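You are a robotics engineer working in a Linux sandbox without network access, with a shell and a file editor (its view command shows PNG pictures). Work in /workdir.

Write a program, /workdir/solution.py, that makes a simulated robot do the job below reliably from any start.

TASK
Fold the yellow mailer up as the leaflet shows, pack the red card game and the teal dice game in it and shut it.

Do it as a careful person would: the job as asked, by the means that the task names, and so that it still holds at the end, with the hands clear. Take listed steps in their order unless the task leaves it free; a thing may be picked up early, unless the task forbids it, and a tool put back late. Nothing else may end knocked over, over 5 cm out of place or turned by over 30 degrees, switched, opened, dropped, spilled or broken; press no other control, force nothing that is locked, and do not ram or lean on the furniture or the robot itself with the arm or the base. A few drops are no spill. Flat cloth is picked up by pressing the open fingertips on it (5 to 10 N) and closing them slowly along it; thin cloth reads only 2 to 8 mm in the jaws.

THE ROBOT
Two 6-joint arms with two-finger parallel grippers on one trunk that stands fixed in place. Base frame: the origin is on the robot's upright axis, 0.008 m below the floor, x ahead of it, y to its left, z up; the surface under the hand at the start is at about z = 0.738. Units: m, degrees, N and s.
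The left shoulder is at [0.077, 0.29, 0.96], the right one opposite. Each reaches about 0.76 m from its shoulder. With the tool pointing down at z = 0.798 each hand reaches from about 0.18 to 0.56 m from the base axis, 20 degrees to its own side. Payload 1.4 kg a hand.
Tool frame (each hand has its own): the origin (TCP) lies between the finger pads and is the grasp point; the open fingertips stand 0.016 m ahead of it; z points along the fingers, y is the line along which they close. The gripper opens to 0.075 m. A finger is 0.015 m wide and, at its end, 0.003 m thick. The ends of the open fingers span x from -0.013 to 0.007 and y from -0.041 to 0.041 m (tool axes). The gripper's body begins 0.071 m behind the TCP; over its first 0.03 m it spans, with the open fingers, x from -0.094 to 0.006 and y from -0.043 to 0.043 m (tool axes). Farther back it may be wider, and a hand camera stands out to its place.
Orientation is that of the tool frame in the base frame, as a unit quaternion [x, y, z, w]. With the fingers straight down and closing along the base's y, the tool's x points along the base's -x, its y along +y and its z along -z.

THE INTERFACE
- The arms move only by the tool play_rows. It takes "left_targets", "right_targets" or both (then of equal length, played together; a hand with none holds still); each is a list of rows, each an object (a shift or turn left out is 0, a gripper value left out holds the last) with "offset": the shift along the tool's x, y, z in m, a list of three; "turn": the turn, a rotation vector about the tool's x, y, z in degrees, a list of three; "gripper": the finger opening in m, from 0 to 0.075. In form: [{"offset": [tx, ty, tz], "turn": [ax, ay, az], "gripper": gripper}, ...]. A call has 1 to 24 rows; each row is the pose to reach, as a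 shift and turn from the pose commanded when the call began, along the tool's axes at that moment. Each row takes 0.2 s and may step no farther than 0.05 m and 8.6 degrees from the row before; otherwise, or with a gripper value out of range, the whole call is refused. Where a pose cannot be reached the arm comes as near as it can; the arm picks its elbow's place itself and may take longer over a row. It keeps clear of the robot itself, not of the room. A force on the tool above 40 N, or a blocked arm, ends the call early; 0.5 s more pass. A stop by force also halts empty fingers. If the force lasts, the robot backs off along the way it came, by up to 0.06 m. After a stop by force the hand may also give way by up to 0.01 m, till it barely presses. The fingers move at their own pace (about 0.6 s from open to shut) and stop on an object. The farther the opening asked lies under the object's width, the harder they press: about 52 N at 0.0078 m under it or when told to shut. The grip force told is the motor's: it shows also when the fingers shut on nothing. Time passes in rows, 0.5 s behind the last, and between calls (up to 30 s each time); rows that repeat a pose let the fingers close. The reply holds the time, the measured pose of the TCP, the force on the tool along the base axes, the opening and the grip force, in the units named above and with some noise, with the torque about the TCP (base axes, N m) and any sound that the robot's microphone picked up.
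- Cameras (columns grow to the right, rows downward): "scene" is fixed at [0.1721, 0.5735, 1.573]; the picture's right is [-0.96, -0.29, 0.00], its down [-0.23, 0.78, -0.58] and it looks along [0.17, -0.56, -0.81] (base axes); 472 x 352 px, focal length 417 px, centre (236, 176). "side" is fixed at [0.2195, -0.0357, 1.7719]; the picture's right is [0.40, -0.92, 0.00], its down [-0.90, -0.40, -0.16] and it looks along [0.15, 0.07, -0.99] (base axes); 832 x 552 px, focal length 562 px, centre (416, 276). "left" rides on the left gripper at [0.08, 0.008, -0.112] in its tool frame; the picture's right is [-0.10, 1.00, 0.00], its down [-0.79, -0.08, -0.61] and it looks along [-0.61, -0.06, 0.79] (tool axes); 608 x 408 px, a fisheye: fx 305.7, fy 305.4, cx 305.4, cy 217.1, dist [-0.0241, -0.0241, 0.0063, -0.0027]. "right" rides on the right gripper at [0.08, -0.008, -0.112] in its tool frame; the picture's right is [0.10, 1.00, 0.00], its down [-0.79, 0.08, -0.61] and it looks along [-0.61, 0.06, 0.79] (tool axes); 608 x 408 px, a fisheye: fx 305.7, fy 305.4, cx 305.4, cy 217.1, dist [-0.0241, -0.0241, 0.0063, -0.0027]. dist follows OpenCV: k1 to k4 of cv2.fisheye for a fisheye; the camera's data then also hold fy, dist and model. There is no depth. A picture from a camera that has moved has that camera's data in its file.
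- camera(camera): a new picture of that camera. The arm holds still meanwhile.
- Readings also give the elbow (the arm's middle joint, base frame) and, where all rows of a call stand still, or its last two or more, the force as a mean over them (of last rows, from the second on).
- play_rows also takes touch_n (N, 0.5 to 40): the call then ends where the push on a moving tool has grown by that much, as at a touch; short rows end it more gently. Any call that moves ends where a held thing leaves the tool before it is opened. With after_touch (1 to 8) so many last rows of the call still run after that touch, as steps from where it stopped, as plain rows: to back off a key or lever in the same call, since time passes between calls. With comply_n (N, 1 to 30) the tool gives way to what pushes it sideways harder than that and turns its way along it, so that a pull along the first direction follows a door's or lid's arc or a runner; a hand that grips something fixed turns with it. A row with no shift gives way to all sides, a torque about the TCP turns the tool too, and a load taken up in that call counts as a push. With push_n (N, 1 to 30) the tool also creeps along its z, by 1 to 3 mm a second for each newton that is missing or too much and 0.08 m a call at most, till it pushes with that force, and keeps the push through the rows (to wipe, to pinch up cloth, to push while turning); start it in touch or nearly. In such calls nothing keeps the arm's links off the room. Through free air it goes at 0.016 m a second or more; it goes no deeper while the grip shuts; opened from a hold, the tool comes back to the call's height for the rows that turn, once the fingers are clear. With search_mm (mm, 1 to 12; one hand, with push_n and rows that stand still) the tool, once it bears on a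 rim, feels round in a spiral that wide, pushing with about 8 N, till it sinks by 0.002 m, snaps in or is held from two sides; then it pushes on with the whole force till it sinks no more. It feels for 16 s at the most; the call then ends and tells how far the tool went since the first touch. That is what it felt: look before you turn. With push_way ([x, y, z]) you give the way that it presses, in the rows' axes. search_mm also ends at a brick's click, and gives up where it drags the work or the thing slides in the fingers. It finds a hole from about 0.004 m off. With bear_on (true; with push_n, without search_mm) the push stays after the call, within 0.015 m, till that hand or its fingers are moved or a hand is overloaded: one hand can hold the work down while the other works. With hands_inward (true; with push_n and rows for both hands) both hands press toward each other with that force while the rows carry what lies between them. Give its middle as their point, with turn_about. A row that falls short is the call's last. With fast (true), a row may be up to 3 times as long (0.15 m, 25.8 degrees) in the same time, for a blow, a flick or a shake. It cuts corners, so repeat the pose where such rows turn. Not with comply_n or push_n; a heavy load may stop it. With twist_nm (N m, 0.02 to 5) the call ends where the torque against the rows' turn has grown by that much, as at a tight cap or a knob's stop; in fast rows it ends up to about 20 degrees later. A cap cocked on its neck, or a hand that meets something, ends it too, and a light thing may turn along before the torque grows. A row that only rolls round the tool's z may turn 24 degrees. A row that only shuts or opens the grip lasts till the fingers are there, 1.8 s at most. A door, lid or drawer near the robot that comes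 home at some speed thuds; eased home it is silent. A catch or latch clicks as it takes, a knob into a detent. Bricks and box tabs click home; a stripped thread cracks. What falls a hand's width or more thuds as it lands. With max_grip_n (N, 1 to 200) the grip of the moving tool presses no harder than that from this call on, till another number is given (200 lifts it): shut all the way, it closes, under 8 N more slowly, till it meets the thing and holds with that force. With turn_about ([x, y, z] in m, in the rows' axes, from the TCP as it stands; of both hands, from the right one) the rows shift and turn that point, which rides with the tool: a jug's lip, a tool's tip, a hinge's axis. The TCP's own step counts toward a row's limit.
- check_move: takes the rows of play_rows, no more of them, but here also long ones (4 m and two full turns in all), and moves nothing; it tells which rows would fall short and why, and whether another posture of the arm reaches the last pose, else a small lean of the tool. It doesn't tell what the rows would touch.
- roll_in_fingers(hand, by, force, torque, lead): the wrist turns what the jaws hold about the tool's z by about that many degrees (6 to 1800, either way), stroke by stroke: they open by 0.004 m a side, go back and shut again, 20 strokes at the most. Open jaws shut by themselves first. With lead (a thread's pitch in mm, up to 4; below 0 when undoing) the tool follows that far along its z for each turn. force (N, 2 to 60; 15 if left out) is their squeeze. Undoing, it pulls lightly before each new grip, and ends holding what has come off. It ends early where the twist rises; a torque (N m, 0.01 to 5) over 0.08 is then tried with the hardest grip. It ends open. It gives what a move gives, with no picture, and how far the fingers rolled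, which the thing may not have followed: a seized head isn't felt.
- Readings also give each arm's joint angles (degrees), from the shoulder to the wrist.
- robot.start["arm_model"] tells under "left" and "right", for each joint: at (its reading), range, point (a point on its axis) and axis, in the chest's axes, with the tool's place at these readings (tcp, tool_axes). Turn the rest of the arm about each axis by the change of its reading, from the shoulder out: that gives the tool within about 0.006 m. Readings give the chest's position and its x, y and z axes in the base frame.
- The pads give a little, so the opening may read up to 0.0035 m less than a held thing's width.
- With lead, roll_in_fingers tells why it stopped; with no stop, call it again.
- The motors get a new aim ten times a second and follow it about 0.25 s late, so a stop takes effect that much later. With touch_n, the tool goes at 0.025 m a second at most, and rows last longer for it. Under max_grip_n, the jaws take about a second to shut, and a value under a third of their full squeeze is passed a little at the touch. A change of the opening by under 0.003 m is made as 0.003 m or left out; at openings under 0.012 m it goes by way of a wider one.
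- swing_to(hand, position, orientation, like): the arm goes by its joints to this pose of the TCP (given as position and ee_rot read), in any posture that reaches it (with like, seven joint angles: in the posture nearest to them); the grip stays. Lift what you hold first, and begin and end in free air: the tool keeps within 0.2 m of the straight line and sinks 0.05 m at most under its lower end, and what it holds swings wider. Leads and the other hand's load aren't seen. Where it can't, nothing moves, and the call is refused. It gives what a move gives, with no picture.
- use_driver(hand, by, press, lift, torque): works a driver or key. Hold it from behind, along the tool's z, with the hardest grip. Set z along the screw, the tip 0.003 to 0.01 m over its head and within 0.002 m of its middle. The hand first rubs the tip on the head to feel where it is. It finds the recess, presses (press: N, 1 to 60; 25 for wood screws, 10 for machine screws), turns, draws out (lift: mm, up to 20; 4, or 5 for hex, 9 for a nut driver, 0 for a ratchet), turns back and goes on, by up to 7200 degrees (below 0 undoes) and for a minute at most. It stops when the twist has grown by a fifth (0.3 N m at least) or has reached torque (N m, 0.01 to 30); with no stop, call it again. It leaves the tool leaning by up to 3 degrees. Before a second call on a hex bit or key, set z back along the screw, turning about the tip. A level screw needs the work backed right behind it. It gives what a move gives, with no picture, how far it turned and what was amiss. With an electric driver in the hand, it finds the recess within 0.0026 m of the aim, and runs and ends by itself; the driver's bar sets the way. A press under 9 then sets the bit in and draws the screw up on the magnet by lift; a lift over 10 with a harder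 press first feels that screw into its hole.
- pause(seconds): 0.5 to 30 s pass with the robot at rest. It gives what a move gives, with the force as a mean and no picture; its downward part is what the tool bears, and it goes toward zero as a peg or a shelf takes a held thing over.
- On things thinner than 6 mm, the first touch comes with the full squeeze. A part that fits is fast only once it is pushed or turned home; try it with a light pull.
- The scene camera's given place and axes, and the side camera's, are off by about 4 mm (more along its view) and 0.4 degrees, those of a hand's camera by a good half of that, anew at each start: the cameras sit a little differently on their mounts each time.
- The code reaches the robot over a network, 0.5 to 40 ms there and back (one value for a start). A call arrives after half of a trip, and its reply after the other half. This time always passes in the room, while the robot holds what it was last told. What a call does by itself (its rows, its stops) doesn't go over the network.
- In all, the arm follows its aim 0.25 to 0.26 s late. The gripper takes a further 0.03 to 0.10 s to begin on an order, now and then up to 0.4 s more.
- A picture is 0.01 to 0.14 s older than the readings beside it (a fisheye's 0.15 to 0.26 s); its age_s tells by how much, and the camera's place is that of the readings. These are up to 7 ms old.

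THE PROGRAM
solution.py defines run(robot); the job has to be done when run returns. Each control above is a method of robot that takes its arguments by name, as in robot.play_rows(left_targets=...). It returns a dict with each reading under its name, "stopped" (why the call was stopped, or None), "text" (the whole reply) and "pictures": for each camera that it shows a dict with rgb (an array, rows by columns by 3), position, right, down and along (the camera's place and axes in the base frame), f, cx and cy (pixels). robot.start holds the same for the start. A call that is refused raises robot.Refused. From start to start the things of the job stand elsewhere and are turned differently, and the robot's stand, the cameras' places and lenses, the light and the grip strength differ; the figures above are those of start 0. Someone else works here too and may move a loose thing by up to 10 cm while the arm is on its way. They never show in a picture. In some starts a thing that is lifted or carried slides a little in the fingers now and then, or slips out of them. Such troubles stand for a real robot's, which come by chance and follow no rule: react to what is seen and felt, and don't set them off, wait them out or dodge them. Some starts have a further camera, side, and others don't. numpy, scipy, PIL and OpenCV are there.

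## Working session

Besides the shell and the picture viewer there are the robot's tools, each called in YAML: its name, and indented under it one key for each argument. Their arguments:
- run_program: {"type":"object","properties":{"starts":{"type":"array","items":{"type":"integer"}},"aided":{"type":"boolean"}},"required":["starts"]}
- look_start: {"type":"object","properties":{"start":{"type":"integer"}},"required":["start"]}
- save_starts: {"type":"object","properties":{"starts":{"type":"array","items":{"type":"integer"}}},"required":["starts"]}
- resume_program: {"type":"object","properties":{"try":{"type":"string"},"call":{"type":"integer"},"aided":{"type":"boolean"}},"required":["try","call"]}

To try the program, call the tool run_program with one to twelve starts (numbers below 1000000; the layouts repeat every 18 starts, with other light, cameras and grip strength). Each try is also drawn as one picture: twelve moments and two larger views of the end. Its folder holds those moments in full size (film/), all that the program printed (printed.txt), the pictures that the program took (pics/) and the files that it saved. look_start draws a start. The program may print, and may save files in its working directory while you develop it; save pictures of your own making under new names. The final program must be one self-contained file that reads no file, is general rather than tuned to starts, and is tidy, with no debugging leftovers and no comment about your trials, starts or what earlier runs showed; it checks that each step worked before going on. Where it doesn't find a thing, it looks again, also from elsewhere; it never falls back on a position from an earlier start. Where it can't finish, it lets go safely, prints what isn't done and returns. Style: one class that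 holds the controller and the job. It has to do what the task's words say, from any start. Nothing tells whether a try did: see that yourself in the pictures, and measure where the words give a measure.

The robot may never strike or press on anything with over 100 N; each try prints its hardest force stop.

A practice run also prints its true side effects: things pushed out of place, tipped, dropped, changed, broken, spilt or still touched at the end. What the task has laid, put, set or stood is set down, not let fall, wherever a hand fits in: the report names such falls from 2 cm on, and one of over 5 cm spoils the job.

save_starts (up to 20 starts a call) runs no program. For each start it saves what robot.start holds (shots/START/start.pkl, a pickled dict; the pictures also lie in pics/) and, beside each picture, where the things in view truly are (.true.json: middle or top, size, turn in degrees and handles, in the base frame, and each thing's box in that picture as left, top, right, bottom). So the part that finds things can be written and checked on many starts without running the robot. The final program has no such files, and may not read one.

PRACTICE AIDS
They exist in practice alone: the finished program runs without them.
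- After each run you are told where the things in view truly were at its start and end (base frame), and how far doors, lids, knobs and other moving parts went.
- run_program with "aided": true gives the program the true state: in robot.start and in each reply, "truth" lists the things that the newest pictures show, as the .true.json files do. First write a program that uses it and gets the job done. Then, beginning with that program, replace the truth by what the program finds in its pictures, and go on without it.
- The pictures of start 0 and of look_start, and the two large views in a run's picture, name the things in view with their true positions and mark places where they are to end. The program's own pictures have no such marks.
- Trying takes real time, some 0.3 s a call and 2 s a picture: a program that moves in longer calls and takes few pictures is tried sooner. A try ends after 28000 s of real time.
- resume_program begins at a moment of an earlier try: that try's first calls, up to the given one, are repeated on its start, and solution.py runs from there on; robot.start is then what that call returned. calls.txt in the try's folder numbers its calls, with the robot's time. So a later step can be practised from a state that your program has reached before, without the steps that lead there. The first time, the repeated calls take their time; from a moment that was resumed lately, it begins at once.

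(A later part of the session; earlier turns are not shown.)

```bash
cd /workdir && cat src/p4_job.py
```

```text
    # ---- The job

    def find_blank(self):
        """Look down on the table from one place after another until the flat blank is found."""
        for side in HAND:
            self.swing(side, at(390, 150, 240, tilt=15, pitch=15, gap=OPEN))
        for ahead, across in ((390, 0), (450, 0), (390, 110), (390, -110)):
            self.state[:4] = 0, 0, TABLE_GUESS, 0
            self.go({side: [at(ahead, 140 + side * across, 230, tilt=15, pitch=15, gap=OPEN)] for side in HAND})
            views = dict(zip(HAND, self.snap(*HAND)))
            self.state = self.search_table(views.values(), self.state)
            sightings = [(side, self.sight_blank(view)) for side, view in views.items()]
            if all(one for _, one in sightings):
                self.fit_arms(sightings)
                return sightings
        raise RuntimeError('the flat mailer was not found')

    def calibrate(self):
        """View the flat blank from several sides to learn where each hand truly is."""
        for _ in range(3):
            sightings, views = self.find_blank(), {side: [] for side in HAND}
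            centre = [np.clip(self.state[0], 310, 390), np.clip(self.state[1], -70, 70), self.state[2]]
            for point in (at(130, 130, 110, 5, 20, 0, OPEN), at(60, 110, 100, 45, 25, -25, OPEN),
                          at(20, 140, 90, 10, 5, 65, OPEN), at(90, 110, 110, 60, 5, 75, OPEN),
                          at(10, 120, 70, 35, 15, 30, OPEN), at(110, 140, 80, 30, 0, -20, OPEN)):
                self.go({side: [waypoint_of(side, self.frame, tool_at(side, pose(origin=centre), point), OPEN)]
                         for side in HAND})
                for side, view in zip(HAND, self.snap(*HAND)):
                    views[side].append(view)
                    sightings.append((side, self.sight_blank(view)))
            sightings = [(side, one) for side, one in sightings if one]
            misfit = self.fit_arms(sightings, [(side, tip) for side in HAND for tip in self.sight_fingers(views[side])])
            if len(sightings) >= 12 and misfit.max() < 4:
                return
        raise RuntimeError('the hands could not be calibrated on the blank')

    def hold(self, side, point=at(25, 20, CARD, 38, 20, 90)):
        """Pin the mailer to the table, by the middle of its floor unless another place is given."""
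        self.pin = standing(point) + pushing(w=-20)
        self.hover({side: self.pin})
        self.land({side: self.pin})

    def park(self, side):
        aside = tool_at(side, pose(origin=[0, self.state[1] / 2, self.state[2]]), at(360, 280, 150, 25, 10, 60))
        self.go({side: [waypoint_of(side, self.frame, aside, OPEN)]}, step=40)

    def nick(self, side, anchor, width, angle):
        """Get a panel off the table: one finger stands on its crease, the other nips its edge and carries it up."""
        def rocked(by):
            return np.r_[turned(anchor, anchor[:3], axis, by)[:8], anchor[8:]]

        axis, lean = Y if anchor[7] > 0 else X, -3.4
        anchor = standing(anchor) + at(0, 0, 0, gap=min(width + 8, OPEN), force=(3, -3 * (anchor[3] > 0), -18))
        self.park(-side)
        self.hover({side: rocked(lean)})
        self.land({side: rocked(lean)})
        propped = difference(*(tool_at(LEFT, np.eye(4), point) for point in (self.where(side), rocked(lean))))[3:] @ axis
        lean += np.clip(propped - 0.8, 0, 2)
        self.go({side: [rocked(lean)]})
        self.play({side: [(self.command[side], width - 4)] * 2}, max_grip_n=15)
        anchor[:2], anchor[6] = self.where(side, anchor[7])[:2], self.read_gap(side)
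        self.gap[side] = anchor[6]
        self.go({side: [rocked(lean)]})
        self.grip(15, side)
        self.go({side: [rocked(angle / 2), rocked(angle)]}, step=5)
        self.wait(2.5)
        self.go({side: [rocked(16)]})
        self.gripping.clear()
        self.go({side: [unloaded(rocked(16)) + at(0, 0, 0, gap=12)]}, max_grip_n=200)
        self.rise(side, height=50)

    def slide(self, goal):
        """Drag the mailer to another place and turn (x, y, yaw), with the fingertips on its side walls."""
        flat = at(25 if self.angle('back') < 60 else 0, 120, CARD, 28, 0, 75, force=-9 * Z)
        presses = {side: standing(flat + at(0, 0, 0, pitch=-side * self.state[3] / 3))
                   for side in HAND if self.angle('outer', side) < 80}
        if presses:
            self.hover(presses)
            self.land(presses)
        for side in HAND.keys() - presses:
            self.hold_rim(side, 9)
        grips = {side: np.r_[self.where(side)[:2], self.target(side)[2:]] for side in HAND}
        self.state[[0, 1, 3]] = goal
        ends = {side: grip + pushing(*2.9 * unit((grip - self.where(side))[:2])) for side, grip in grips.items()}
        for _ in range(4):
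            self.go({side: [np.r_[self.target(side)[:8], end[8:]], end] for side, end in ends.items()}, step=8)
            ways = {side: (grip - self.where(side))[:2] for side, grip in grips.items()}
            if max(map(np.linalg.norm, ways.values())) < 4:
                break
            ends = {side: ends[side] + pushing(*np.clip(0.1 * way, -0.8, 0.8)) for side, way in ways.items()}
        self.go({side: [np.r_[self.where(side)[:2], grip[2:]]] for side, grip in grips.items()})
        self.rise(*HAND, out=14)

    def make_room(self, ahead, *sides):
        """Bring the mailer this far ahead, in reach of both hands and with these sides well clear of the games."""
        def cost(place):
            x, y, yaw = place
            total = ((x - ahead) / 13) ** 2 + (y / 45) ** 2 + ((yaw - y / 12) / 5) ** 2
            for game in self.games.values():
                corners = (carry(game['pose'], CUBE * game['size']) - [x, y, 0]) @ turn(Z, yaw)
                side = LEFT if game['pose'][1, 3] > self.state[1] else RIGHT
                if self.angle('outer', side) < 80:
                    total += (max(SIDE_TIP + (42 if side in sides else 10) - (side * corners[:, 1]).min(), 0) / 6) ** 2
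            return total

        for _ in range(3):
            goal = min(((ahead, y, y / 12) for y in range(-130, 131, 5)), key=cost)
            if cost(self.state[[0, 1, 3]]) < cost(goal) + 1.5:
                return
            self.attempt(self.slide, goal)
            self.look()

    def lift_lid(self, side):
        """With a finger under the wing that has been bent up, raise the lid and the back wall a first time."""
        def under(a):
            deeper = at(0, -10, 0, gap=12) * ramp(a, 8, 30) + at(0, 0, 0, pitch=-18) * ramp(a, 30, 90)
            return swung(fork + deeper + pushing(0, -0.5, 2.2 * ramp(a, 0, 25)), 'back', a, 0.38)

        fork = standing(at(195, 103, 1.5, 57, 20, gap=50, finger=1))
        self.hold(-side, at(16, 30, CARD, 42, np.interp(self.state[0], (260, 360), (6, 20)), 90))
        self.hover({side: fork + at(0, 37, 0)}, 50)
        self.go({side: [fork + at(0, 37, 14), fork + at(0, 35, 1), fork + pushing(v=-1)]}, step=8)
        self.bend(side, under, 0, 90, 36, 22)
        self.go({side: [self.target(side, 1) + at(-12, 65, 16)]}, step=15)
        self.rise(-side)

    def crease_back(self, side):
        """Raise the lid, pinch it and press the back wall far over the floor while the lid leans away."""
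        def under(a, across=80.0):
            radius, tilt, gap = blend(a, {45: (112, 68, 70), 82: (100, 60, 34)})
            force = np.interp(a, (rest, rest + 45), (0, 210)) / radius * Z
            return swung(at(HALF_DEPTH + radius, across, -4 * ramp(-a, -90, -45), tilt, 0, a, gap, 1, force), 'back', a)

        def pinched(a, lean=None, gap=CARD, out=0.0):
            lean = np.interp(a, (90, 108, 163), (90, 102, 96)) if lean is None else lean
            ahead, down = blend(a, {90: (2.5, 6), 115: (3, 11), 135: (2.5, 11), 151: (2, 18), 163: (2, 20)})
            point = at(HALF_DEPTH, 80 + out, 101.5 + 0.58 * out, 60, 0, 90, gap)
            point = swung(swung(swung(point, 'back', -90, 1), 'lid', lean - a, 1), 'back', a, 1)
            return point + at(0, 0, higher, force=(-ahead, 0, -down))

        rest, higher = self.angle('back') + 0.43 * self.angle('lid'), 0.0
        self.hold(-side, at(20, 186, CARD, 38, 0, 90, OPEN))
        self.hover({side: under(rest - 8, 165)})
        self.go({side: [under(rest - 8, 165), under(rest - 8)]}, step=15)
        if not self.bend(side, under, rest - 8, 82, stride=22):
            raise RuntimeError('the back wall would not rise')
        self.go({side: [unloaded(pinched(90, gap=34))]})
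        self.grip(40, side)
        if self.read_gap(side) < 1.2:
            raise RuntimeError('the lid was missed')
        self.go({side: [pinched(90), pinched(102)]}, step=7)
        higher = self.where(side)[2] - pinched(102)[2]
        self.bend(side, pinched, 102, 163, stride=10, dwell=1.5)
        self.go({side: [unloaded(pinched(a, 60 + a / 4)) for a in (150, 135, 120, 108)]}, step=10)
        self.gripping.clear()
        self.go({side: [unloaded(pinched(92, 72, 55, out)) for out in (0, 95)]}, step=12)
        self.rise(-side)

    def crease_front(self, side):
        """Bend the front wall so far over the floor that it springs back to upright."""
        def against(a):
            upright = ramp(a, 15, 85)
            effort = np.interp(a, (rest, rest + 25, 128, 140), (0, 4, 4, 12))
            force = effort * (Z + X * np.tan(np.radians(np.interp(a, (30, 73, 125, 138), (55, 12, 12, 3)))))
            point = swung(at(-123 + 8 * upright, 28, -3 * upright, 45, 12, 90, force=force), 'front', a)
            return point + at(-4, 0, -3) * (1 - upright)

        rest = max(self.angle('front'), 11)
        self.hold(-side, at(38, 34, CARD, 42, 11, 90))
        self.hover({side: against(rest) + at(-14, 0, 0)})
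        self.go({side: [against(rest) + at(-14, 0, 14), against(rest) + at(-10, 0, 0), against(rest)]}, step=10)
        self.bend(side, against, rest, 146, 78, 10, dwell=5)
        self.go({side: [self.target(side) + at(-10, 0, 40)]})
        self.rise(-side)

    def crease_back_ear(self, side):
        """Bend a back ear far in, in two strokes, so that it stays along the floor's edge."""
        def against(a):
            flat = at(78, EAR_HINGE + 46, -5, force=1.5 * ramp(a, rest, rest + 15) * Z)
            return swung(swung(flat, 'back ear', a), 'back', 85) + at(13 * ramp(rest - a, 5, 25) * (rest < 0), 0, 0)

        rest = self.angle('back ear', side)
        self.hold(-side)
        if rest < 40:
            self.stroke(side, lambda a: against(a) + at(0, 0, 0, *blend(a, {-50: (46, 1), 0: (44, -5), 45: (50, -3), 100: (48, 30)})),
                        rest - 25, 105, 50)
            rest = 50
        self.stroke(side, lambda a: against(a) + at(0, 0, 0, np.interp(a, (90, 150), (38, 45)), 22, 90), rest - 20, 170, 70)
        self.square(side, 'back')

    def crease_front_ear(self, side):
        """Bend a front ear far in with one finger, while the other one backs the wall."""
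        def against(a):
            flat = at(-79 - 5 * ramp(a, 20, 80), EAR_HINGE + 45, -3.5, force=1.5 * ramp(a, rest, rest + 15) * Z)
            point = swung(swung(flat, 'front ear', a), 'front', 87)
            gap = max(point[0] + np.interp(a, (100, 140), (80, 69)), 0)
            tilt, pitch = blend(a, {10: (34, 16), 65: (45, 7), 160: (47, 3)})
            return point + at(3 - 6 * ramp(a, 0, 180), 0, 0, tilt, pitch, 90, gap, 1)

        rest = self.angle('front ear', side)
        self.hold(-side)
        self.stroke(side, against, rest - 28, 170, 65)
        self.square(side, 'front')

    def stroke(self, side, path, first, last, back):
        """Reach in from the side, bend a panel along its path, and leave outward and upward."""
        def outside(point, up):
            return unloaded(point) + at(0, 172 - point[1], up)

        entry = outside(path(first), 15) if first > -72 else unloaded(path(first)) + at(0, 0, 55)
        self.hover({side: entry})
        self.go({side: [entry, path(first)]}, step=12)
        self.bend(side, path, first, last, back, 16)
        self.go({side: [outside(self.target(side), 30), outside(self.target(side), 55)]})

    def square(self, side, wall):
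        """Push the front or back wall upright again after the work on its ear has left it leaning out."""
        point = at(-102, 66, -4, 45, 12, 90) if wall == 'front' else at(97, 78, -6, 66, -3)
        if self.angle('outer', -side) < 80:
            self.stroke(side, lambda a: swung(point + pushing(w=1.8 * ramp(a, 70, 88)), wall, a), 52, 94, 68)
        self.rise(-side, height=80)

    def roll_wall(self, side):
        """Raise a side wall, roll its inner half over the ears and seat its tabs.

        The wall's narrow top has to fold fully for the tabs to go in. So past upright the finger presses
        close to it and pulls along. A wall that has sprung back is first set upright by the other finger.
        """
        def against(a):
            outer, top, place, tilt, pitch, push, pull = blend(a, {
                10: (0, 0, 206, 38, 0, 0.5, -0.5), 55: (16, 6, 197, 54, 0, 1.2, -0.9),
                110: (62, 8, 179, 45, 15, 1.7, -1.3), 132: (86, 8, 174, 37, 20, 2.2, -1.3),
                146: (90, 15, 174, 30, 24, 5, 2), 190: (90, 55, 174, 15, 26, 6, 3),
                232: (90, 97, 176, 5, 26, 5, 4), 250: (90, 97, 198, 0, 26, 3.2, 2)})
            point = at(-4, place, -3, force=(0, pull, push))
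            point = swung(swung(swung(point, 'inner', a - outer - top), 'top', top), 'outer', outer)
            return point + at(0, 0, 0, tilt, pitch, 0, 31 * ramp(a, 45, 100), -1)

        def behind(a, tilt=55, gap=50):
            return swung(at(-4, 141, -3, tilt, 18, 0, gap, 1, 3 * ramp(a, rest - 10, 90) * Z), 'outer', a)

        rest = self.angle('outer', side)
        self.hold(-side)
        if rest < 25:
            under = standing(np.r_[-4, 205, 1, against(10)[3:]])
            self.hover({side: under + at(0, 23, 0)}, 50)
            self.go({side: [under + at(0, 23, 14), under + at(0, 22, 0), under + pushing(v=-0.5)]}, step=8)
            rolled = self.steer(side, map(against, (25, 45, 65, 85, 105, 118, 124, 125))) and self.bend(side, against, 132, 250, stride=7)
        else:
            self.hover({side: behind(rest - 20)})
            self.go({side: [behind(rest - 20)]}, step=12)
            self.bend(side, behind, rest - 20, 92)
            self.go({side: [behind(92, 55, 27), behind(92, 36, 27)]}, step=8)
            curl = np.clip(80 + self.angle('top', side) + self.angle('inner', side), 140, 185)
            rolled = self.bend(side, against, curl, 250, stride=7)
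        if not rolled:
            raise RuntimeError('a side wall would not roll over')
        self.seat_tabs(side)
        self.rise(-side, height=80)

    def seat_tabs(self, side):
        """Pinch the rolled wall flat, then ease the pinch and stroke out and down, so that the tabs drop into their slots."""
        self.clicks, pinch = 0, at(self.where(side)[0], 90, 19, 0, 24)
        self.go({side: [pinch + at(0, 0, 0, gap=self.gap[side])]})
        for gap in (9.8, 10.6, 9.5):
            with contextlib.suppress(RuntimeError):
                self.jaws(gap - 3.2, side)
                self.jaws(gap, side)
                self.go({side: [pinch + at(0, 0, -depth, gap=gap, force=(0, 7.5, -depth)) for depth in (0, 13)],
                         -side: [self.pin + pushing(v=5)]}, step=6)
            self.go({side: [pinch + at(0, 0, -9, gap=gap)], -side: [self.pin]})
            if self.clicks:
                break
            self.go({side: [pinch + at(0, 0, 0, gap=16)]})
        self.jaws(30, side)
        self.go({side: [at(-30, 88, 80, 0, 26, 0, 30), at(-40, 150, 110, 15, 20, 0, 30)]}, step=12)

    def press_tabs(self, side):
        """Press on the top of a wall that stands, until its tabs have clicked home."""
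        if self.clicks < 2:
            self.hold_rim(side, 12)
            for _ in range(3):
                if self.clicks < 2:
                    self.go({side: [self.target(side, -1) + pushing(w=-5)]}, step=6)
            self.rise(side, height=25, out=10)

    def pinch(self, side, grasp, lid):
        """Take a flap of the lid between the pads, and bring the lid to this angle. grasp is for an upright lid."""
        held = turned(grasp, *LID_CREASE, lid)
        entry = np.r_[turned(grasp, *LID_CREASE, self.angle('lid'))[:3], held[3:]]
        self.go({side: [withdrawn(entry, 110, 70), withdrawn(entry, 60, 70)]})
        self.go({side: [withdrawn(entry, 0, 70)]}, step=12)
        self.grip(45, side)
        if self.read_gap(side) < 1.2:
            raise RuntimeError('a flap of the lid was missed')
        self.go({side: [held]}, step=10)
        self.state[FOLD['lid']] = lid

    def let_go(self, side, gap=40.0, distance=70.0):
        self.jaws(gap, side)
        self.go({side: [withdrawn(self.target(side), distance)]}, step=15)

    def crease_wing(self, side):
        """Turn a wing in, then squeeze it almost flat against the lid, so that it springs back to square."""
        def against(a):
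            point = turned(at(67, 120, 137, 68, 0, 90, force=-3.5 * ramp(a, 48, 105) * X), *WING_CREASE, a, 0)
            gap = np.interp(a, (95, 130), (78, 69)) - point[0]
            return turned(np.r_[point[:6], max(gap, 26), -1, 0, point[9:]], *LID_CREASE, -4)

        tuck, wing = at(64, 48, 203, 65, 0, 90, CARD, force=-2 * Z), at(64, 96, 133, 60, 0, 90, CARD)
        rest = self.angle('wing', side)
        self.pinch(-side, tuck + at(0, 0, 0, pitch=2, yaw=4), -4)
        if rest < 42:
            self.pinch(side, turned(wing, *WING_CREASE, rest), -4)
            self.go({side: [turned(turned(wing, *WING_CREASE, a), *LID_CREASE, -4) for a in (45, 70, 90, 108, 85, 62)]})
            self.let_go(side)
        self.go({side: [withdrawn(against(20), 45) - at(30, 0, 0), withdrawn(against(20), 30), against(20)]})
        wipe = [against(a) for a in range(30, 151, 10)]
        self.go({side: wipe, -side: [self.target(-side) + pushing(v=point[9]) for point in wipe]}, step=7)
        self.jaws(10, side)
        self.jaws(OPEN, side)
        free = turned(at(72, 55, 137, 68, 0, 90, OPEN, 1), *LID_CREASE, -4)
        self.go({side: [free, withdrawn(free, 110)]}, step=15)
        self.go({-side: [unloaded(turned(tuck, *LID_CREASE, -15, 0.6))]}, step=10)
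        self.let_go(-side)

    def hold_rim(self, side, force=17.0):
        """Pin the tray by the top of a side wall: the lower finger feels for the wall, the upper one presses."""
        rim = at(-15, 88, 71, 72, 8, 0, 20, -1)
        self.go({side: [rim + at(0, 55, 30), rim + at(0, 20, 0)]})
        self.settle(side)
        self.go({side: [rim, rim + at(0, 0, -7), rim + at(0, 0, -7, force=-force * Z)]}, step=6)

    def crease_tuck(self, side):
        """Turn the tuck flap forward while the lid leans back under it."""
        tuck = at(64, -12, 203, 55, 0, 90, CARD)
        self.hold_rim(-side)
        self.pinch(side, tuck, 0)
        self.go({side: [turned(turned(tuck, *TUCK_CREASE, a), *LID_CREASE, lid)
                        for a, lid in ((30, -6), (60, -18), (85, -28), (105, -38), (128, -48), (100, -36), (76, -22))]})
        self.let_go(side)
        self.rise(-side, height=25, out=10)

    def shut_lid(self, side):
        """Draw the lid down by its tuck, pinch that in with the fingers astride its crease, and press the lid home."""
        def on_lid(lid, press):
            return turned(at(HALF_DEPTH + 2, -38, HEIGHT + 83, 25, 0, 90, 0, 1, -press * X), *LID_CREASE, lid, 0)

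        def on_tuck(lid, tuck, astride=False):
            normal = (40 * ramp(tuck, rest - 2, rest + 4) + 2.5 * max(tuck - rest, 0)) / 32
            lever, across = polar(LID_LENGTH, tuck)
            torque = 190 * ramp(lid, start - 10, start + 45) * (normal > 0) - normal * (32 + lever)
            point = at(HALF_DEPTH + 2, -38, HEIGHT + LID_LENGTH + 36 - 4 * ramp(lid, 0, 45),
                       force=(-normal, 0, 0 if astride else torque / across))
            point = turned(turned(point, *TUCK_CREASE, tuck, 0), *LID_CREASE, lid, 0)
            if not astride:
                return point + at(0, 0, 0, *blend(lid, {0: (42, 22), 25: (34, 22), 55: (25, 5)}), 90, 58, -1)
            other = on_lid(lid, max(torque, 0) / 83)
            span, _, climb = (other - point)[:3] / [1, 1, np.cos(np.radians(25))]
            return point + at(0, 0, 0, 25, np.degrees(np.arctan2(climb, span)), 90, np.hypot(span, climb), -1, other[8:])

        rest, start = self.angle('tuck'), self.angle('lid')
        self.hold_rim(-side)
        above = on_tuck(start, rest - 30)
        self.go({side: [above + at(-20, 150, 30), above + at(0, 0, 25), above]})
        self.settle(side, within=2)
        course = [on_tuck(start, rest)] + [on_tuck(lid, rest + 20) for lid in np.arange(54, start + 2, -8)[::-1]]
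        course += [on_tuck(*angles, True) for angles in ((55, 92), (55, 102), (56, 112), (58, 120), (62, 122), (66, 122), (70, 120))]
        if not self.steer(side, course):
            raise RuntimeError('the tuck could not be steered in')
        for lid, press, pitch, gap in ((72, 3.5, 10, 52), (80, 4.5, 0, OPEN), (90, 5, 0, OPEN), (90, 13, 0, OPEN)):
            self.go({side: [on_lid(lid, press) + at(0, 0, 0, pitch=pitch, gap=gap)]}, step=6)
        self.rise(side, height=110)
        self.rise(-side, out=10)

    def grasp_for(self, side, game):
        """The waypoint at which a hand takes a game across its narrow way, with its wrist least twisted."""
        options = []
        for half in (0, 180):
            lying = game['pose'] @ pose(turn(Z, half))
            options.append(tool_at(side, lying, at(0, 0, max(5 - game['size'][2] / 2, game['size'][2] / 2 - 19), pitch=28)))
        return waypoint_of(side, self.frame, min(options, key=lambda tool: abs(arm_joints(side, tool)[5] + 10)), OPEN)

    def approach(self, side, colour):
        """Hover over a game until it is seen clearly and has stayed in place; a poor view is tried again at a slant."""
        game, slant = self.games[colour], 0
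        for _ in range(4):
            self.hover({side: self.grasp_for(side, game) + at(0, 0, 0, slant, -slant)}, 70 + game['size'][2])
            seen = self.sight_game(*self.snap(side), colour)
            if not seen or (seen['misfit'] > 3.5 and not slant):
                slant = 18
            elif np.linalg.norm(seen['pose'][:3, 3] - game['pose'][:3, 3]) < 8:
                return seen
            else:
                game = seen
        raise RuntimeError('a game is no longer where it was')

    def pack(self, colour):
        """Take a game and set it down in its half of the tray."""
        self.find_games(colour)
        side = LEFT if self.games[colour]['pose'][1, 3] > self.state[1] else RIGHT
        taken = [carry(np.linalg.inv(self.frame), self.games[other]['pose'][:3, 3])[1] for other in self.packed - {colour}]
        half = -np.sign(taken[0]) if taken else side
        self.park(-side)
        game = self.approach(side, colour)
        grasp = self.grasp_for(side, game)
        self.go({side: [grasp + at(0, 0, 35)]}, step=15)
        self.settle(side, within=2)
        self.go({side: [grasp]}, step=8)
        if self.where(side)[2] > grasp[2] + 9:
            raise RuntimeError('the fingers came down on a game')
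        self.grip(14, side)
        grasp[6] = self.read_gap(side)
        bed = at(4, 33 * half * side, grasp[2] + CARD, 0, 28, 0, grasp[6])
        beside = np.r_[-15, np.clip(grasp[1], bed[1], 190), bed[2] + 75, (grasp[3:] + 2 * bed[3:]) / 3]
        for point in (grasp + at(0, 0, 78), beside, bed + at(-4, 0, 75), bed + at(-4, 0, 40), bed + at(0, 0, 6)):
            if abs(self.read_gap(side) - game['size'][1]) > 7:
                raise RuntimeError('a game is not in the fingers')
            self.go({side: [point]}, step=12)
            self.settle(side, within=3)
        self.go({side: [bed, bed + pushing(w=-3), bed]}, step=5)
        self.jaws(bed[6] + 11, side)
        self.rise(side, height=85)

    def check_games(self, newest):
        """Look into the tray, and note which games lie flat in it, clear of the wings' and the tuck's way."""
        wanted, self.packed = self.packed | {newest}, set()
        for side, ahead in ((self.near, -90), (-self.near, -60)):
            if self.packed == wanted:
                break
            self.park(-side)
            view, = self.take_views({side: carry(self.frame, [(ahead, 35 * side, 265), (5, 0, 20)])})
            self.park(side)
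            for colour in wanted - self.packed:
                game = self.sight_game(view, colour)
                if game:
                    self.games[colour] = game
                    corners = carry(game['pose'], CUBE * game['size'])
                    if game['size'][2] < HEIGHT - CARD and self.in_tray(corners - 6 * self.frame[:3, 0], 4):
                        self.packed.add(colour)

    def insist(self, what, done, action, expected):
        """Do a step and look at what came of it, until done(tries so far) is true."""
        for tries in range(6):
            if done(tries):
                return
            self.attempt(action)
            self.look(expected)
            if what in GAMES:
                self.check_games(what)
        if not done(6):
            raise RuntimeError(f'no success with {what}')

    def fold(self, least, expected, action, *arguments):
        """Repeat an action until the first of the expected folds has reached the least angle, or nearly so after many tries."""
        name = next(iter(expected))
        self.insist(name, lambda tries: self.state[FOLD[name]] >= least - 4 * ramp(tries, 1, 3),
                    lambda: action(*arguments), expected)

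    def raise_ends(self):
        """Raise the front and back walls.

        The flat blank reaches from the table's edge almost to the leaflet. So it is pushed farther back only once
        its lid is up, and its front edge is nipped well inside or beyond the table's edge.
        """
        start = self.state[0]
        self.ahead = max(385, start - 52)
        if start > 415:
            self.make_room(self.ahead, *HAND)
        side = LEFT if carry(self.frame, [230, 0, 0])[1] > 0 else RIGHT
        self.fold(12, {('wing', side): 17}, self.nick, side, at(197, 75, CARD, pitch=36, finger=-1), 57, 42)
        self.fold(24, {'back': 33, 'lid': 0, ('wing', side): 19}, self.lift_lid, side)
        self.make_room(max(392, start + 45) if start < 415 else min(self.ahead, start - 32), *HAND)
        near = self.near
        self.fold(11, {'front': 17}, self.nick, near, at(-56, 50, CARD, 24, 0, 90, finger=1), 67, 44)
        self.make_room(self.ahead, *HAND)
        self.fold(85, {'front': 88, ('front ear', LEFT): -19, ('front ear', RIGHT): -19}, self.crease_front, -near)
        ears = [FOLD['front ear', side] for side in HAND]
        self.state[ears] = self.state[ears].min()  # both splay alike, and one that is seen edge-on reads too straight
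        self.fold(85, {'back': 86, 'lid': -26, ('back ear', LEFT): -37, ('back ear', RIGHT): -37, ('wing', near): 7},
                  self.crease_back, near)

    def raise_sides(self):
        for side in HAND:
            self.fold(12, {('inner', side): 18}, self.nick, side, at(-10, 149, CARD, pitch=17, finger=-1), 66, 44)
        near = self.near
        for side in (-near, near):
            self.make_room(self.ahead, side)
            self.fold(76, {('back ear', side): 87, 'back': 88, 'lid': -26}, self.crease_back_ear, side)
            self.fold(76, {('front ear', side): 87, 'front': 88}, self.crease_front_ear, side)
            self.fold(80, {(name, side): LATCHED[name] for name in ('outer', 'top', 'inner')}, self.roll_wall, side)
            self.attempt(self.press_tabs, side)

    def pack_games(self):
        self.make_room(self.ahead)
        for colour in 2 * list(GAMES):  # the second round puts right a game that the other one has shifted
            self.insist(colour, lambda _: colour in self.packed, lambda: self.pack(colour), {})

    def close(self):
        for side in HAND:
            self.fold(76, {('wing', side): 88, 'lid': -18, 'tuck': 6}, self.crease_wing, side)
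        near = self.near
        self.fold(45, {'tuck': 62, 'lid': -20}, self.crease_tuck, near)
        self.fold(80, {'lid': 90, 'tuck': 90}, self.shut_lid, near)

    def survey(self):
        self.calibrate()
        self.find_games(*GAMES)
        self.look()

    def run(self):
        steps = {'finding the things': self.survey, 'raising the front and back walls': self.raise_ends,
                 'rolling the side walls': self.raise_sides, 'packing the games': self.pack_games, 'shutting the lid': self.close}
        for done, step in enumerate(steps.values()):
            try:
                step()
            except (RuntimeError, self.robot.Refused) as trouble:
                self.back_off()
                print(f'Gave up: {trouble}. Not done: {", ".join(list(steps)[done:])}.')
                return
        print('The mailer is folded, packed and shut.')
```

```bash
cd /workdir && cat src/p2_ctl.py; cat src/dev.py
```

```text
class MailerJob:
    """Controller, perception and the steps of the job."""

    def __init__(self, robot):
        self.robot = robot
        self.reading = robot.start
        self.error = {side: ARM_ERROR.copy() for side in HAND}
        self.lag = {side: np.array([-JOINT_LAG, JOINT_LAG]) for side in HAND}
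        self.heading = {side: np.zeros(6) for side in HAND}
        self.command = {side: self.read_tool(side) for side in HAND}
        self.aim = {side: self.read_joints(side) for side in HAND}
        self.gap = {side: OPEN for side in HAND}
        self.gripping = set()
        self.astray = False
        self.clicks = 0
        self.games = {}
        self.packed = set()
        self.ahead = None
        self.pin = None
        self.force = {side: np.zeros(3) for side in HAND}
        self.strain = {side: np.zeros(6) for side in HAND}
        self.state = np.r_[0, 0, TABLE_GUESS, np.zeros(len(NAMES))]

    # ---- Readings and motion

    @property
    def frame(self):
        return mailer_frame(self.state)

    @property
    def near(self):
        return LEFT if self.state[1] > 0 else RIGHT

    def angle(self, name, side=None):
        return self.state[FOLD[(name, side) if side else name]]

    def read_tool(self, side):
        axes = Rotation.from_quat(self.reading[HAND[side] + '_ee_rot']).as_matrix()
        return pose(axes, 1000 * np.asarray(self.reading[HAND[side] + '_position']))

    def read_joints(self, side):
        return arm_joints(side, self.read_tool(side))

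    def read_gap(self, side):
        return 1000 * self.reading[HAND[side] + '_width']

    def give(self, side):
        """How far each joint is held back from its command by more than its own friction."""
        return arm_joints(side, self.command[side]) - self.read_joints(side) - self.friction(side)

    def friction(self, side):
        share = (self.heading[side] + 1) / 2
        return (1 - share) * self.lag[side][0] + share * self.lag[side][1]

    def tool(self, side):
        return true_tool(side, self.read_joints(side) - FLEX * self.give(side), self.error[side])

    def where(self, side, finger=0.0):
        """The waypoint at which a hand truly is."""
        return waypoint_of(side, self.frame, self.tool(side), self.read_gap(side), finger)

    def target(self, side, finger=0.0):
        """The waypoint to which a hand was last sent."""
        tool = true_tool(side, self.aim[side], self.error[side])
        return waypoint_of(side, self.frame, tool, self.gap[side], finger, self.force[side])

    def swing(self, side, point=None):
        """Go to a waypoint in free air, or stay, by an absolute command, after which the commanded pose is known."""
        tool = self.read_tool(side)
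        if point is not None:
            self.aim[side] = joints_for(side, tool_at(side, self.frame, point), self.error[side])
            tool = arm_chain(side, self.aim[side])[0]
        self.reading = self.robot.swing_to(hand=HAND[side], position=(tool[:3, 3] / 1000).tolist(),
                                           orientation=Rotation.from_matrix(tool[:3, :3]).as_quat().tolist(),
                                           like=list(self.reading[HAND[side] + '_joint angles']))
        self.command[side] = tool

    def go(self, paths, step=25.0, **options):
        """Lead the hands through their waypoints together, by at most step mm a row."""
        count = max(map(len, paths.values()))
        paths = {side: np.array([self.target(side, path[0][7]), *path, *[path[-1]] * (count - len(path))])
                 for side, path in paths.items()}
        rows = {side: [] for side in paths}
        for leg in np.diff(list(paths.values()), axis=1).swapaxes(0, 1):
            length = np.linalg.norm(leg[:, :3], axis=1) + np.abs(leg[:, 6]) / 2 + 2 * np.linalg.norm(leg[:, 8:], axis=1)
            count = int(max(length.max() / step, np.linalg.norm(leg[:, 3:6], axis=1).max() / 6)) + 1
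            for change, (side, path) in zip(leg, paths.items()):
                start = rows[side][-1] if rows[side] else path[0]
                rows[side] += [start + change * (k + 1) / count for k in range(count)]
        return self.play({side: [self.lead(side, row) for row in rows[side]] for side in rows}, **options)

    def lead(self, side, point):
        """The command for a waypoint: each soft joint is sent on by what the push and its friction hold it back."""
        tip = fingertip(side, *point[6:8])
        joints = joints_in_range(side, tool_at(side, self.frame, point), self.error[side], tip)
        force = self.frame[:3, :3] @ (point[8:] * [1, side, 1])
        strain = (1 + FLEX) * np.degrees(levers(side, joints, tip) @ force / JOINT_STIFFNESS)
        change = joints + strain - self.aim[side] - self.strain[side]
        self.heading[side] = np.clip(self.heading[side] + change / 0.12, -1, 1)
        self.aim[side], self.strain[side], self.gap[side], self.force[side] = joints, strain, point[6], point[8:]
        joints = joints + strain + self.friction(side)
        return arm_chain(side, np.clip(joints, JOINT_RANGE[0] + 1, JOINT_RANGE[1] - 1))[0], point[6]

    def play(self, plan, stops=0, **options):
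        """Send lists of (pose, gap) to the arms. After a stop by a jolt or by card leaving the jaws, go on slowly."""
        rows, longest = {side: [(self.command[side], None)] for side in plan}, 14 if stops else 48
        for entries in zip(*plan.values()):
            steps = [difference(tool, rows[side][-1][0]) for side, (tool, _) in zip(plan, entries)]
            count = int(max(max(np.linalg.norm(s[:3]) / longest, np.linalg.norm(s[3:]) / 8.4) for s in steps)) + 1
            for side, step, (_, gap) in zip(plan, steps, entries):
                start = rows[side][-1][0]
                rows[side] += [(nudged(start, step * (k + 1) / count), gap) for k in range(count)]
        total = max(map(len, rows.values()))
        for first in range(1, total, 24):
            targets = {}
            for side in plan:
                back = np.linalg.inv(self.command[side])
                steps = [(difference(back @ tool, np.eye(4)), gap) for tool, gap in rows[side][first:first + 24]]
                targets[HAND[side] + '_targets'] = [
                    {'offset': (s[:3] / 1000).tolist(), 'turn': s[3:].tolist(),
                     'gripper': 0.0 if side in self.gripping else float(np.clip(gap, 0, OPEN)) / 1000}
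                    for s, gap in steps]
                self.command[side] = rows[side][first + len(steps) - 1][0]
            self.reading = self.robot.play_rows(**targets, **options)
            self.clicks += str(self.reading.get('heard')).count('click')
            stopped = self.reading['stopped']
            if stopped:
                row = first + int(re.search(r'row (\d+)', stopped + ' row 1')[1]) - 1
                left = {side: [(self.command[side], self.gap[side])] * (total - row) for side in HAND}
                left.update({side: rows[side][row:] for side in plan})
                for side in HAND:
                    if stops and f'({HAND[side]}' in stopped:  # jaws that are opening may lose touch with the card
                        left[side] = [(tool, max(gap, self.read_gap(side) + 3.2)) for tool, gap in left[side]]
                    self.command[side] = self.read_tool(side)
                    with contextlib.suppress(self.robot.Refused):
                        self.swing(side)
                if stops < 6:
                    return self.play(left, stops + (1 if 'left the tool' in stopped else 3), **options)
            short = [float(metres) for metres in re.findall(r'short by ([\d.]+) m', self.reading['text'])]
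            self.astray |= 'out of reach' in self.reading['text']
            if stopped or max(short, default=0) > 0.008:
                raise RuntimeError('a move ended early')

    def wait(self, seconds):
        self.reading = self.robot.pause(seconds=seconds)

    def grip(self, force, *sides):
        """Shut the fingers with this force, and keep them pressing until let_go."""
        self.gripping |= set(sides)
        self.play({side: [(self.command[side], 0.0)] * 4 for side in sides}, max_grip_n=force)
        self.gap.update({side: self.read_gap(side) for side in sides})

    def jaws(self, gap, *sides):
        """Move only the fingers."""
        self.gripping -= set(sides)
        self.gap.update(dict.fromkeys(sides, gap))
        self.play({side: [(self.command[side], gap)] * 3 for side in sides}, max_grip_n=200)

    def learn_lag(self, side, trust):
        """After a move through free air, note by how much each joint has stayed behind its command."""
        behind = np.clip(arm_joints(side, self.command[side]) - self.read_joints(side), -2.5, 2.5)
        for way, lag in zip((-1, 1), self.lag[side]):
            lag += trust * (behind - lag) * (way * self.heading[side] > 0.9)

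    def settle(self, *sides, within=1.2):
        """In free air, creep up on the last waypoint until the fingertips are there."""
        for _ in range(3):
            plan = {}
            for side in sides:
                if np.linalg.norm((self.where(side) - self.target(side))[:3]) > within:
                    self.learn_lag(side, 0.8)
                    missing = self.aim[side] - self.read_joints(side)
                    self.heading[side] = np.where(np.abs(missing) > 0.08, np.sign(missing), self.heading[side])
                    plan[side] = [self.lead(side, self.target(side))]
            if not plan:
                break
            self.play(plan)

    def bend(self, side, path, first, last, back=None, stride=12.0, dwell=0.0):
        """Push a panel along path(angle), a stride at a time, harder while the finger lags; then ease it back.

        Gives False if the finger stalls or comes off the path.
        """
        angles = np.linspace(first, last, 150)
        points = np.array([path(angle) for angle in angles])
        along = np.r_[0, np.cumsum(np.linalg.norm(np.diff(points[:, :3], axis=0), axis=1))]
        ways, push, done, stalls = unit(np.gradient(points[:, :3], axis=0)), 0.0, 0.0, 0
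        while done < along[-1] - 2 and stalls < 6:
            goal = np.abs(along - done - stride).argmin()
            self.go({side: [points[goal] + pushing(*push * ways[goal])]}, step=7)
            offsets = self.where(side, points[goal, 7])[:3] - points[:, :3]
            nearest = np.linalg.norm(offsets, axis=1).argmin()
            reached = along[nearest] + offsets[nearest] @ ways[nearest]
            if np.linalg.norm(np.cross(offsets[nearest], ways[nearest])) > 18:
                break
            push = np.clip(push + 0.1 * (along[goal] - reached) + 0.3 * stalls, -4, 5)
            done, stalls = max(done, reached), (stalls + 1) * (reached < done + 1)
        if dwell:
            self.wait(dwell)
        if back is not None:
            retreat = np.linspace(angles[nearest], min(back, (first + angles[nearest]) / 2), 7)
            self.go({side: [unloaded(path(angle)) for angle in retreat]}, step=15)
        return done > along[-1] - 6

    def steer(self, side, path):
        """Keep a fingertip on its waypoints against a load that isn't known well. Gives False if it strays."""
        extra = np.zeros(3)
        for point in path:
            self.go({side: [point + pushing(*extra)]}, step=8)
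            missing = (point - self.where(side, point[7]))[:3]
            extra = np.clip(extra + 0.11 * missing, -4, 4)
            if np.linalg.norm(missing) > 20:
                return False
        return True

    def land(self, points):
        """Lower fingertips gently onto their waypoints, and only then press."""
        self.go({side: [unloaded(point) + at(0, 0, 35)] for side, point in points.items()})
        self.go({side: [unloaded(point) + at(0, 0, 7)] for side, point in points.items()}, step=9)
        self.settle(*points, within=2.5)
        self.go({side: [unloaded(point), point] for side, point in points.items()}, step=8)

    def rise(self, *sides, height=40.0, out=0.0):
        """Stop pushing and lift the fingertips, first by as much outward if they lie against a wall."""
        here = {side: unloaded(self.target(side)) for side in sides}
        self.go({side: [point, point + at(0, out, out / 3), point + at(0, out, height)] for side, point in here.items()}, step=15)

    def hover(self, points, height=90.0):
        self.go({side: [np.r_[point[:2], height, unloaded(point)[3:]]] for side, point in points.items()})

    def back_off(self):
        """After a step has gone wrong: stop pushing, let go, draw the fingers out and fix the commanded poses anew."""
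        for side in sorted(HAND, key=lambda one: -self.force[one][2]):
            here = self.where(side)
            out = withdrawn(here, 70 * (here[2] < 230), min(here[6] + 20 * (side in self.gripping or 1 < here[6] < 15), OPEN))
            for move in (lambda: self.go({side: [here]}), lambda: self.jaws(out[6], side),
                         lambda: self.go({side: [out]}, step=12), lambda: self.swing(side, self.target(side))):
                with contextlib.suppress(RuntimeError, self.robot.Refused):
                    move()

    def attempt(self, action, *arguments):
        try:
            action(*arguments)
        except (RuntimeError, self.robot.Refused):
            self.back_off()


import re, pickle, base64, builtins, time, traceback, zlib
np.set_printoptions(suppress=True, precision=1, linewidth=200)
AB={'right outer wall':('outer',-1),'right wall top':('top',-1),'right inner wall':('inner',-1),'left outer wall':('outer',1),'left wall top':('top',1),'left inner wall':('inner',1),'front wall':'front','back wall':'back','left front ear':('front ear',1),'right front ear':('front ear',-1),'left back ear':('back ear',1),'right back ear':('back ear',-1),'lid':'lid','left lid wing':('wing',1),'right lid wing':('wing',-1),'tuck flap':'tuck'}
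def short(n): return n if isinstance(n,str) else ('L' if n[1]>0 else 'R')+''.join(w[0] for w in n[0].split())
def log(*a):
    with open('log.txt','a') as f: builtins.print(re.sub(r'(?<=\S) +',' ',re.sub(r'\[ +','[',' '.join(map(str,a)))),file=f)
def true_angles(r): return {AB[t['name'][14:]]:t['now'] for t in r.get('truth',[]) if 'now' in t and t['name'][14:] in AB}
def true_thing(r,n): return next((t for t in r.get('truth',[]) if t['name']==n),None)
class Counted:
    def __init__(s,robot,n=0): s.r=robot; s.n=n; s.start=robot.start; s.Refused=robot.Refused; s.last=robot.start
    def __getattr__(s,k):
        def f(**kw):
            s.n+=1; o=s.last=getattr(s.r,k)(**kw)
            if o.get('stopped'): log('STOP',s.n,re.sub(r'.*\((\w).*?(left the|force|block).*',r'\1 \2',o['stopped'])[:90])
            for key in o:
                if not any(w in key for w in('position','ee_rot','force','moment','width','joint','elbow','chest','time','text','stopped','pictures','truth','taken','stops so')): log(s.n,key[:24],str(o[key])[:200])
            return o
        return f
class Dev(MailerJob):
    VERB=False; prev={}
    def __init__(s,robot,saved=None):
        MailerJob.__init__(s,Counted(robot)); s.shots=[]; s.marks={}; s.tag=''
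        if saved:
            d=pickle.loads(zlib.decompress(base64.b64decode(saved))); s.robot.n=d.pop('n'); s.__dict__.update(d)
    def mark(s,name):
        d={k:v for k,v in s.__dict__.items() if k not in('robot','reading','shots','marks','views')}; d['n']=s.robot.n
        s.marks[name]=(s.robot.n,base64.b64encode(zlib.compress(pickle.dumps(d)))); pickle.dump(s.marks,open('marks.pkl','wb')); s.tag=name
    def truth(s,changes=False):
        r=s.robot.last; m=true_thing(r,'yellow mailer'); A=true_angles(r); d={short(k):f'={A[k]+.001:.0f}' for k in NAMES if k in A and not(k[0] in LATCHED and s.angle('outer',k[1])>80)}
        for k,m in (('M',m),('red',true_thing(r,'red card game')),('teal',true_thing(r,'teal dice game'))):
            if m: d[k]=f"{np.round(np.array(m['centre'])*1000).astype(int)} {m['yaw']+90*(k=='M'):.0f}"+(f" tilt{m['tilt']}" if m['tilt'] else '')
        o=' '.join(k+v for k,v in d.items() if v!=(Dev.prev.get(k,'=0') if changes else '=0')); Dev.prev.update(d); return o
    def note(s,tag,*sides,finger=0):
        log(tag,*[f"{HAND[h][0]}{s.where(h,finger)[:3]} e{(s.where(h,finger)-s.target(h,finger))[:3]} g{s.read_gap(h):.1f}" for h in sides],s.truth())
    def shoot(s,side):
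        v=MailerJob.shoot(s,side)
        s.shots.append(dict(side=side,tag=s.tag,n=s.robot.n,lens=v['lens'],reading={k:x for k,x in s.reading.items() if k not in('pictures','text')},truth=s.robot.last.get('truth'),state=s.state.copy(),error={k:x.copy() for k,x in s.error.items()}))
        return v
    def fit_arms(s,x,f=()):
        t=time.process_time(); m=MailerJob.fit_arms(s,x,f); len(x)>2 and log('fit %.1f'%m.max(),len(x),s.state[:4],len(f))
        return m
    def tlook(s,subject=(10,0,30),eye=(-120,240,270)):
        s.go({h:[np.maximum(unloaded(s.target(h)),at(-999,110,110,-99,-99,-999)),viewpoint(eye,subject)] for h in HAND},step=40); V=[]
        for h in HAND:
            s.learn_lag(h,.2); V.append(s.shoot(h))
            for k,a in true_angles(s.robot.last).items(): s.state[FOLD[k]]=a
        sp=np.zeros(20); sp[[0,1,3,6]]=20,20,8,8; sp[[4,5]]=8*(s.state[FOLD['outer',1]]<80)
        st,res=s.align(V,s.state,sp,np.r_[1.5,1.5,1.5,.3,.3,.3],(30,20,12,8,5,3,3)); log('look',st[:7],'d',(st-s.state)[[0,1,3]],'%.2f %d'%s.agreement(res),s.truth()); s.state=st; s.agree=s.agreement(res)[0]
    def go(s,paths,step=25.,**kw):
        o=MailerJob.go(s,paths,step,**kw)
        if s.VERB:
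            log(f' {s.robot.n}',*[f"{HAND[h][0]}{np.round(s.where(h,p[-1][7])[:3]).astype(int)} e{np.round((s.where(h,p[-1][7])-p[-1])[:3]).astype(int)} ft{np.round(s.reading[HAND[h]+'_ft_force']).astype(int)} g{s.read_gap(h):.{1 if s.read_gap(h)<12 else 0}f}" for h,p in paths.items()],s.truth(True))
        return o
    trace=[]
    def look(s,expected=None):
        n=len(s.shots); old=s.state.copy()
        try: V=MailerJob.look(s,expected)
        finally:
            A={}
            for sh in s.shots[n:]: sh['expected']=expected; A.update(true_angles(sh) if sh['truth'] else {})
            k=list(expected or {}); d=(s.state-old)[[0,1,3]]
            log(f"{s.robot.n}",*[f"{short(q)}={s.state[FOLD[q]]:.0f}"+(f"/{A[q]:.0f}!" if abs(s.state[FOLD[q]]-A.get(q,np.nan))>5 else '') for q in k+[q for q in FOLD if q not in k] if q in k[:1] or (abs(s.state[FOLD[q]]-A.get(q,np.nan))>5 and (q in k or abs(s.state[FOLD[q]]-old[FOLD[q]])>3 or A[q]>30)) or abs(s.state[FOLD[q]]-(expected or {}).get(q,old[FOLD[q]]))>8],f'ag{s.agree:.2f}x{len(s.shots)-n}'*int(s.agree<.75 or len(s.shots)-n>2),f'at{np.round(s.state[[0,1,3]]).astype(int)}d{np.round(d).astype(int)}'*int(not k or np.abs(d).max()>5))
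        return V
    def measure(s,*a):
        o=MailerJob.measure(s,*a); s.agree=o[1]; return o
    VSTEP=(); STOP=None; LIMIT=9
    def insist(s,what,done,action,expected):
        name=f"{short(what)}{expected.get(what,'')}"; c=[0]
        def act():
            c[0]+=1
            if name==s.STOP or c[0]>s.LIMIT: s.mark(name+"'"*(c[0]-1)); raise SystemError('halt '+name)
            s.mark(name+"'"*(c[0]-1)); s.VERB=any(name.startswith(v) for v in s.VSTEP)
            try: action()
            except Exception as e: log('  FAIL',name,s.robot.n,str(e)[:80],[f'{f.name}' for f in traceback.extract_tb(e.__traceback__)][2:]); raise
            finally: s.VERB=False
        MailerJob.insist(s,what,done,act,expected)
    def make_room(s,*a):
        s.mark('room%d'%s.robot.n); s.VERB='room' in s.VSTEP; MailerJob.make_room(s,*a); s.VERB=False
    def check_games(s,c):
        MailerJob.check_games(s,c); log(s.packed,*[f"{np.round(carry(np.linalg.inv(s.frame),g['pose'][:3,3])).astype(int)}m{g['misfit']:.1f}" for g in s.games.values()])
    def jaws(s,f,*h):
        MailerJob.jaws(s,f,*h)
        if s.VERB: log(' jaws',f,[round(s.read_gap(k),1) for k in h],s.truth(True))
    def grip(s,f,*h):
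        MailerJob.grip(s,f,*h)
        if s.VERB: log(' grip',[round(s.read_gap(k),1) for k in h],s.truth(True))
    def play(s,plan,*a,**kw):
        o=None
        try: MailerJob.play(s,plan,*a,**kw)
        finally:
          for h in plan: Dev.trace.append(dict(n=s.robot.n,h=h,ok=o,rows=np.array([arm_joints(h,t) for t,_ in plan[h]]),q=s.read_joints(h),aim=s.aim[h].copy(),force=s.force[h].copy(),head=s.heading[h].copy(),tag=s.tag,gap=s.read_gap(h),truth={**true_angles(s.robot.last),**{k:np.r_[np.array(m['centre'])*1000,m['yaw']+90*(k=='M'),m['tilt']] for k,m in (('M',true_thing(s.robot.last,'yellow mailer')),('red',true_thing(s.robot.last,'red card game')),('teal',true_thing(s.robot.last,'teal dice game'))) if m}},ft=s.reading[HAND[h]+'_ft_force']))
        return o
    def steps(s,side,path,tag='',**kw):
        for p in path:
            s.go({side:[p]},**kw); s.note(f'  {tag}',side,finger=p[7])
def run(robot):
    j=Dev(robot,SAVED); j.tag=TAG
    try: experiment(j)
    except Exception as e: log('EXC',repr(e),[f'{f.name}:{f.lineno}' for f in traceback.extract_tb(e.__traceback__)][1:])
    log('END t',j.reading['time'],'calls',j.robot.n,j.truth())
    pickle.dump(Dev.trace,open('trace.pkl','wb')); pickle.dump(j.shots,open('shots.pkl','wb'))
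def both(*p): return {h:list(p) for h in HAND}
def tframe(j):
    m=true_thing(j.robot.last,'yellow mailer'); j.state[:2]=np.array(m['centre'][:2])*1000; j.state[3]=m['yaw']+90
```

```bash
cd /workdir && cat tr.py; cat tg.py; python tr.py 081_start39 0 0; python tr.py 081_start33 0 0
```

```text
"""tr.py run first last [finger]: where/target per call from the trace (no new run needed)"""
from core import *
import sys
run=sys.argv[1]; a,b=map(int,sys.argv[2:4]); fing=float(sys.argv[4]) if len(sys.argv)>4 else 0
M=pickle.load(open(f'runs/{run}/marks.pkl','rb'))
if a==b==0: print({k:v[0] for k,v in M.items()}); sys.exit()
k=max((v[0],i,k) for i,(k,v) in enumerate(M.items()) if v[0]<a)[2]; d=pickle.loads(zlib.decompress(base64.b64decode(M[k][1]))); F=mailer_frame(d['state']); print(k,d['state'][:4]); prev={}
I=lambda x:' '.join('%d'%round(v) for v in x)
for t in pickle.load(open(f'runs/{run}/trace.pkl','rb')):
    if a<=t['n']<=b and (len(sys.argv)<6 or t['h']==int(sys.argv[5])):
        h=t['h']; g=t.get('gap',50); give=t['rows'][-1]-t['q']-t['head']*JOINT_LAG
        w=waypoint_of(h,F,true_tool(h,t['q']-FLEX*give,d['error'][h]),g,fing); x=waypoint_of(h,F,true_tool(h,t['aim'],d['error'][h]),g,fing)
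        A={k:v for k,v in t.get('truth',{}).items() if abs(np.max(np.abs(v-prev.get(k,v if k!='M' and not prev else 999))))>1.5}; prev={**t.get('truth',{}),**prev,**A}
        print(t['n'],HAND[h][0],I(w[:6]),'e',I((w-x)[:3]),'F',I(t['force']),'g%.0f'%g,*[f"{short(k)}={I(np.atleast_1d(v))}" for k,v in A.items()])
"""tg.py runprefix tag keys cond [finger]: one line per run with rows of that step where cond holds (w,e,F,A,g)"""
from core import *
import sys,glob
I=lambda x:' '.join('%d'%round(v) for v in np.atleast_1d(x))
tag,keys,cond=sys.argv[2],sys.argv[3].split(','),sys.argv[4]; fing=float(sys.argv[5]) if len(sys.argv)>5 else 0
for r in sorted(glob.glob(f'runs/{sys.argv[1]}*')):
    M=pickle.load(open(f'{r}/marks.pkl','rb')); T=pickle.load(open(f'{r}/trace.pkl','rb'))
    for k in M:
        if not re.fullmatch(tag,k): continue
        d=pickle.loads(zlib.decompress(base64.b64decode(M[k][1]))); Fr=mailer_frame(d['state']); o=[]; A={}
        for t in T:
            if t['tag']!=k: continue
            h=t['h']; g=t['gap']; give=t['rows'][-1]-t['q']-t['head']*JOINT_LAG; F=t['force']; A.update({short(a):b for a,b in t['truth'].items()}); A.update({a[1:]:b for a,b in list(A.items()) if a[0]==k[0]})
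            w=waypoint_of(h,Fr,true_tool(h,t['q']-FLEX*give,d['error'][h]),g,fing); e=w-waypoint_of(h,Fr,true_tool(h,t['aim'],d['error'][h]),g,fing); own=h=={'L':1,'R':-1}.get(k[0])
            try: ok=eval(cond)
            except KeyError: ok=0
            if ok: o.append(f"{I(w[:3])} e{I(e[:3])} F{I(F)} {I([A.get(q,-99) for q in keys])}")
        print(r[5:].replace('start',''),k,I(d['state'][[0,1]]),'|'.join(o))
{'cal': 30, 'Rw17': 38, 'back33': 56, 'room80': 80, 'front17': 94, 'room112': 112, 'front88': 126, 'back86': 156, 'Li18': 191, 'Ri18': 209, "Ri18'": 230, 'room248': 248, 'Lbe87': 248, 'Lfe87': 290, 'Lo90': 320, 'room356': 356, 'Rbe87': 356, 'Rfe87': 390, 'Ro90': 414, "Ro90'": 446, 'room471': 471, 'red': 487, 'teal': 516, 'Lw88': 547, 'Rw88': 572, 'tuck62': 597, 'lid90': 612}
{'cal': 30, 'Rw17': 38, "Rw17'": 56, 'back33': 74, 'room97': 97, 'front17': 125, 'room144': 144, 'front88': 144, 'back86': 174, 'Li18': 208, 'Ri18': 226, 'room244': 244, 'Lbe87': 244, 'Lfe87': 283, 'Lo90': 313, "Lo90'": 361, "Lo90''": 402, "Lo90'''": 443}
```

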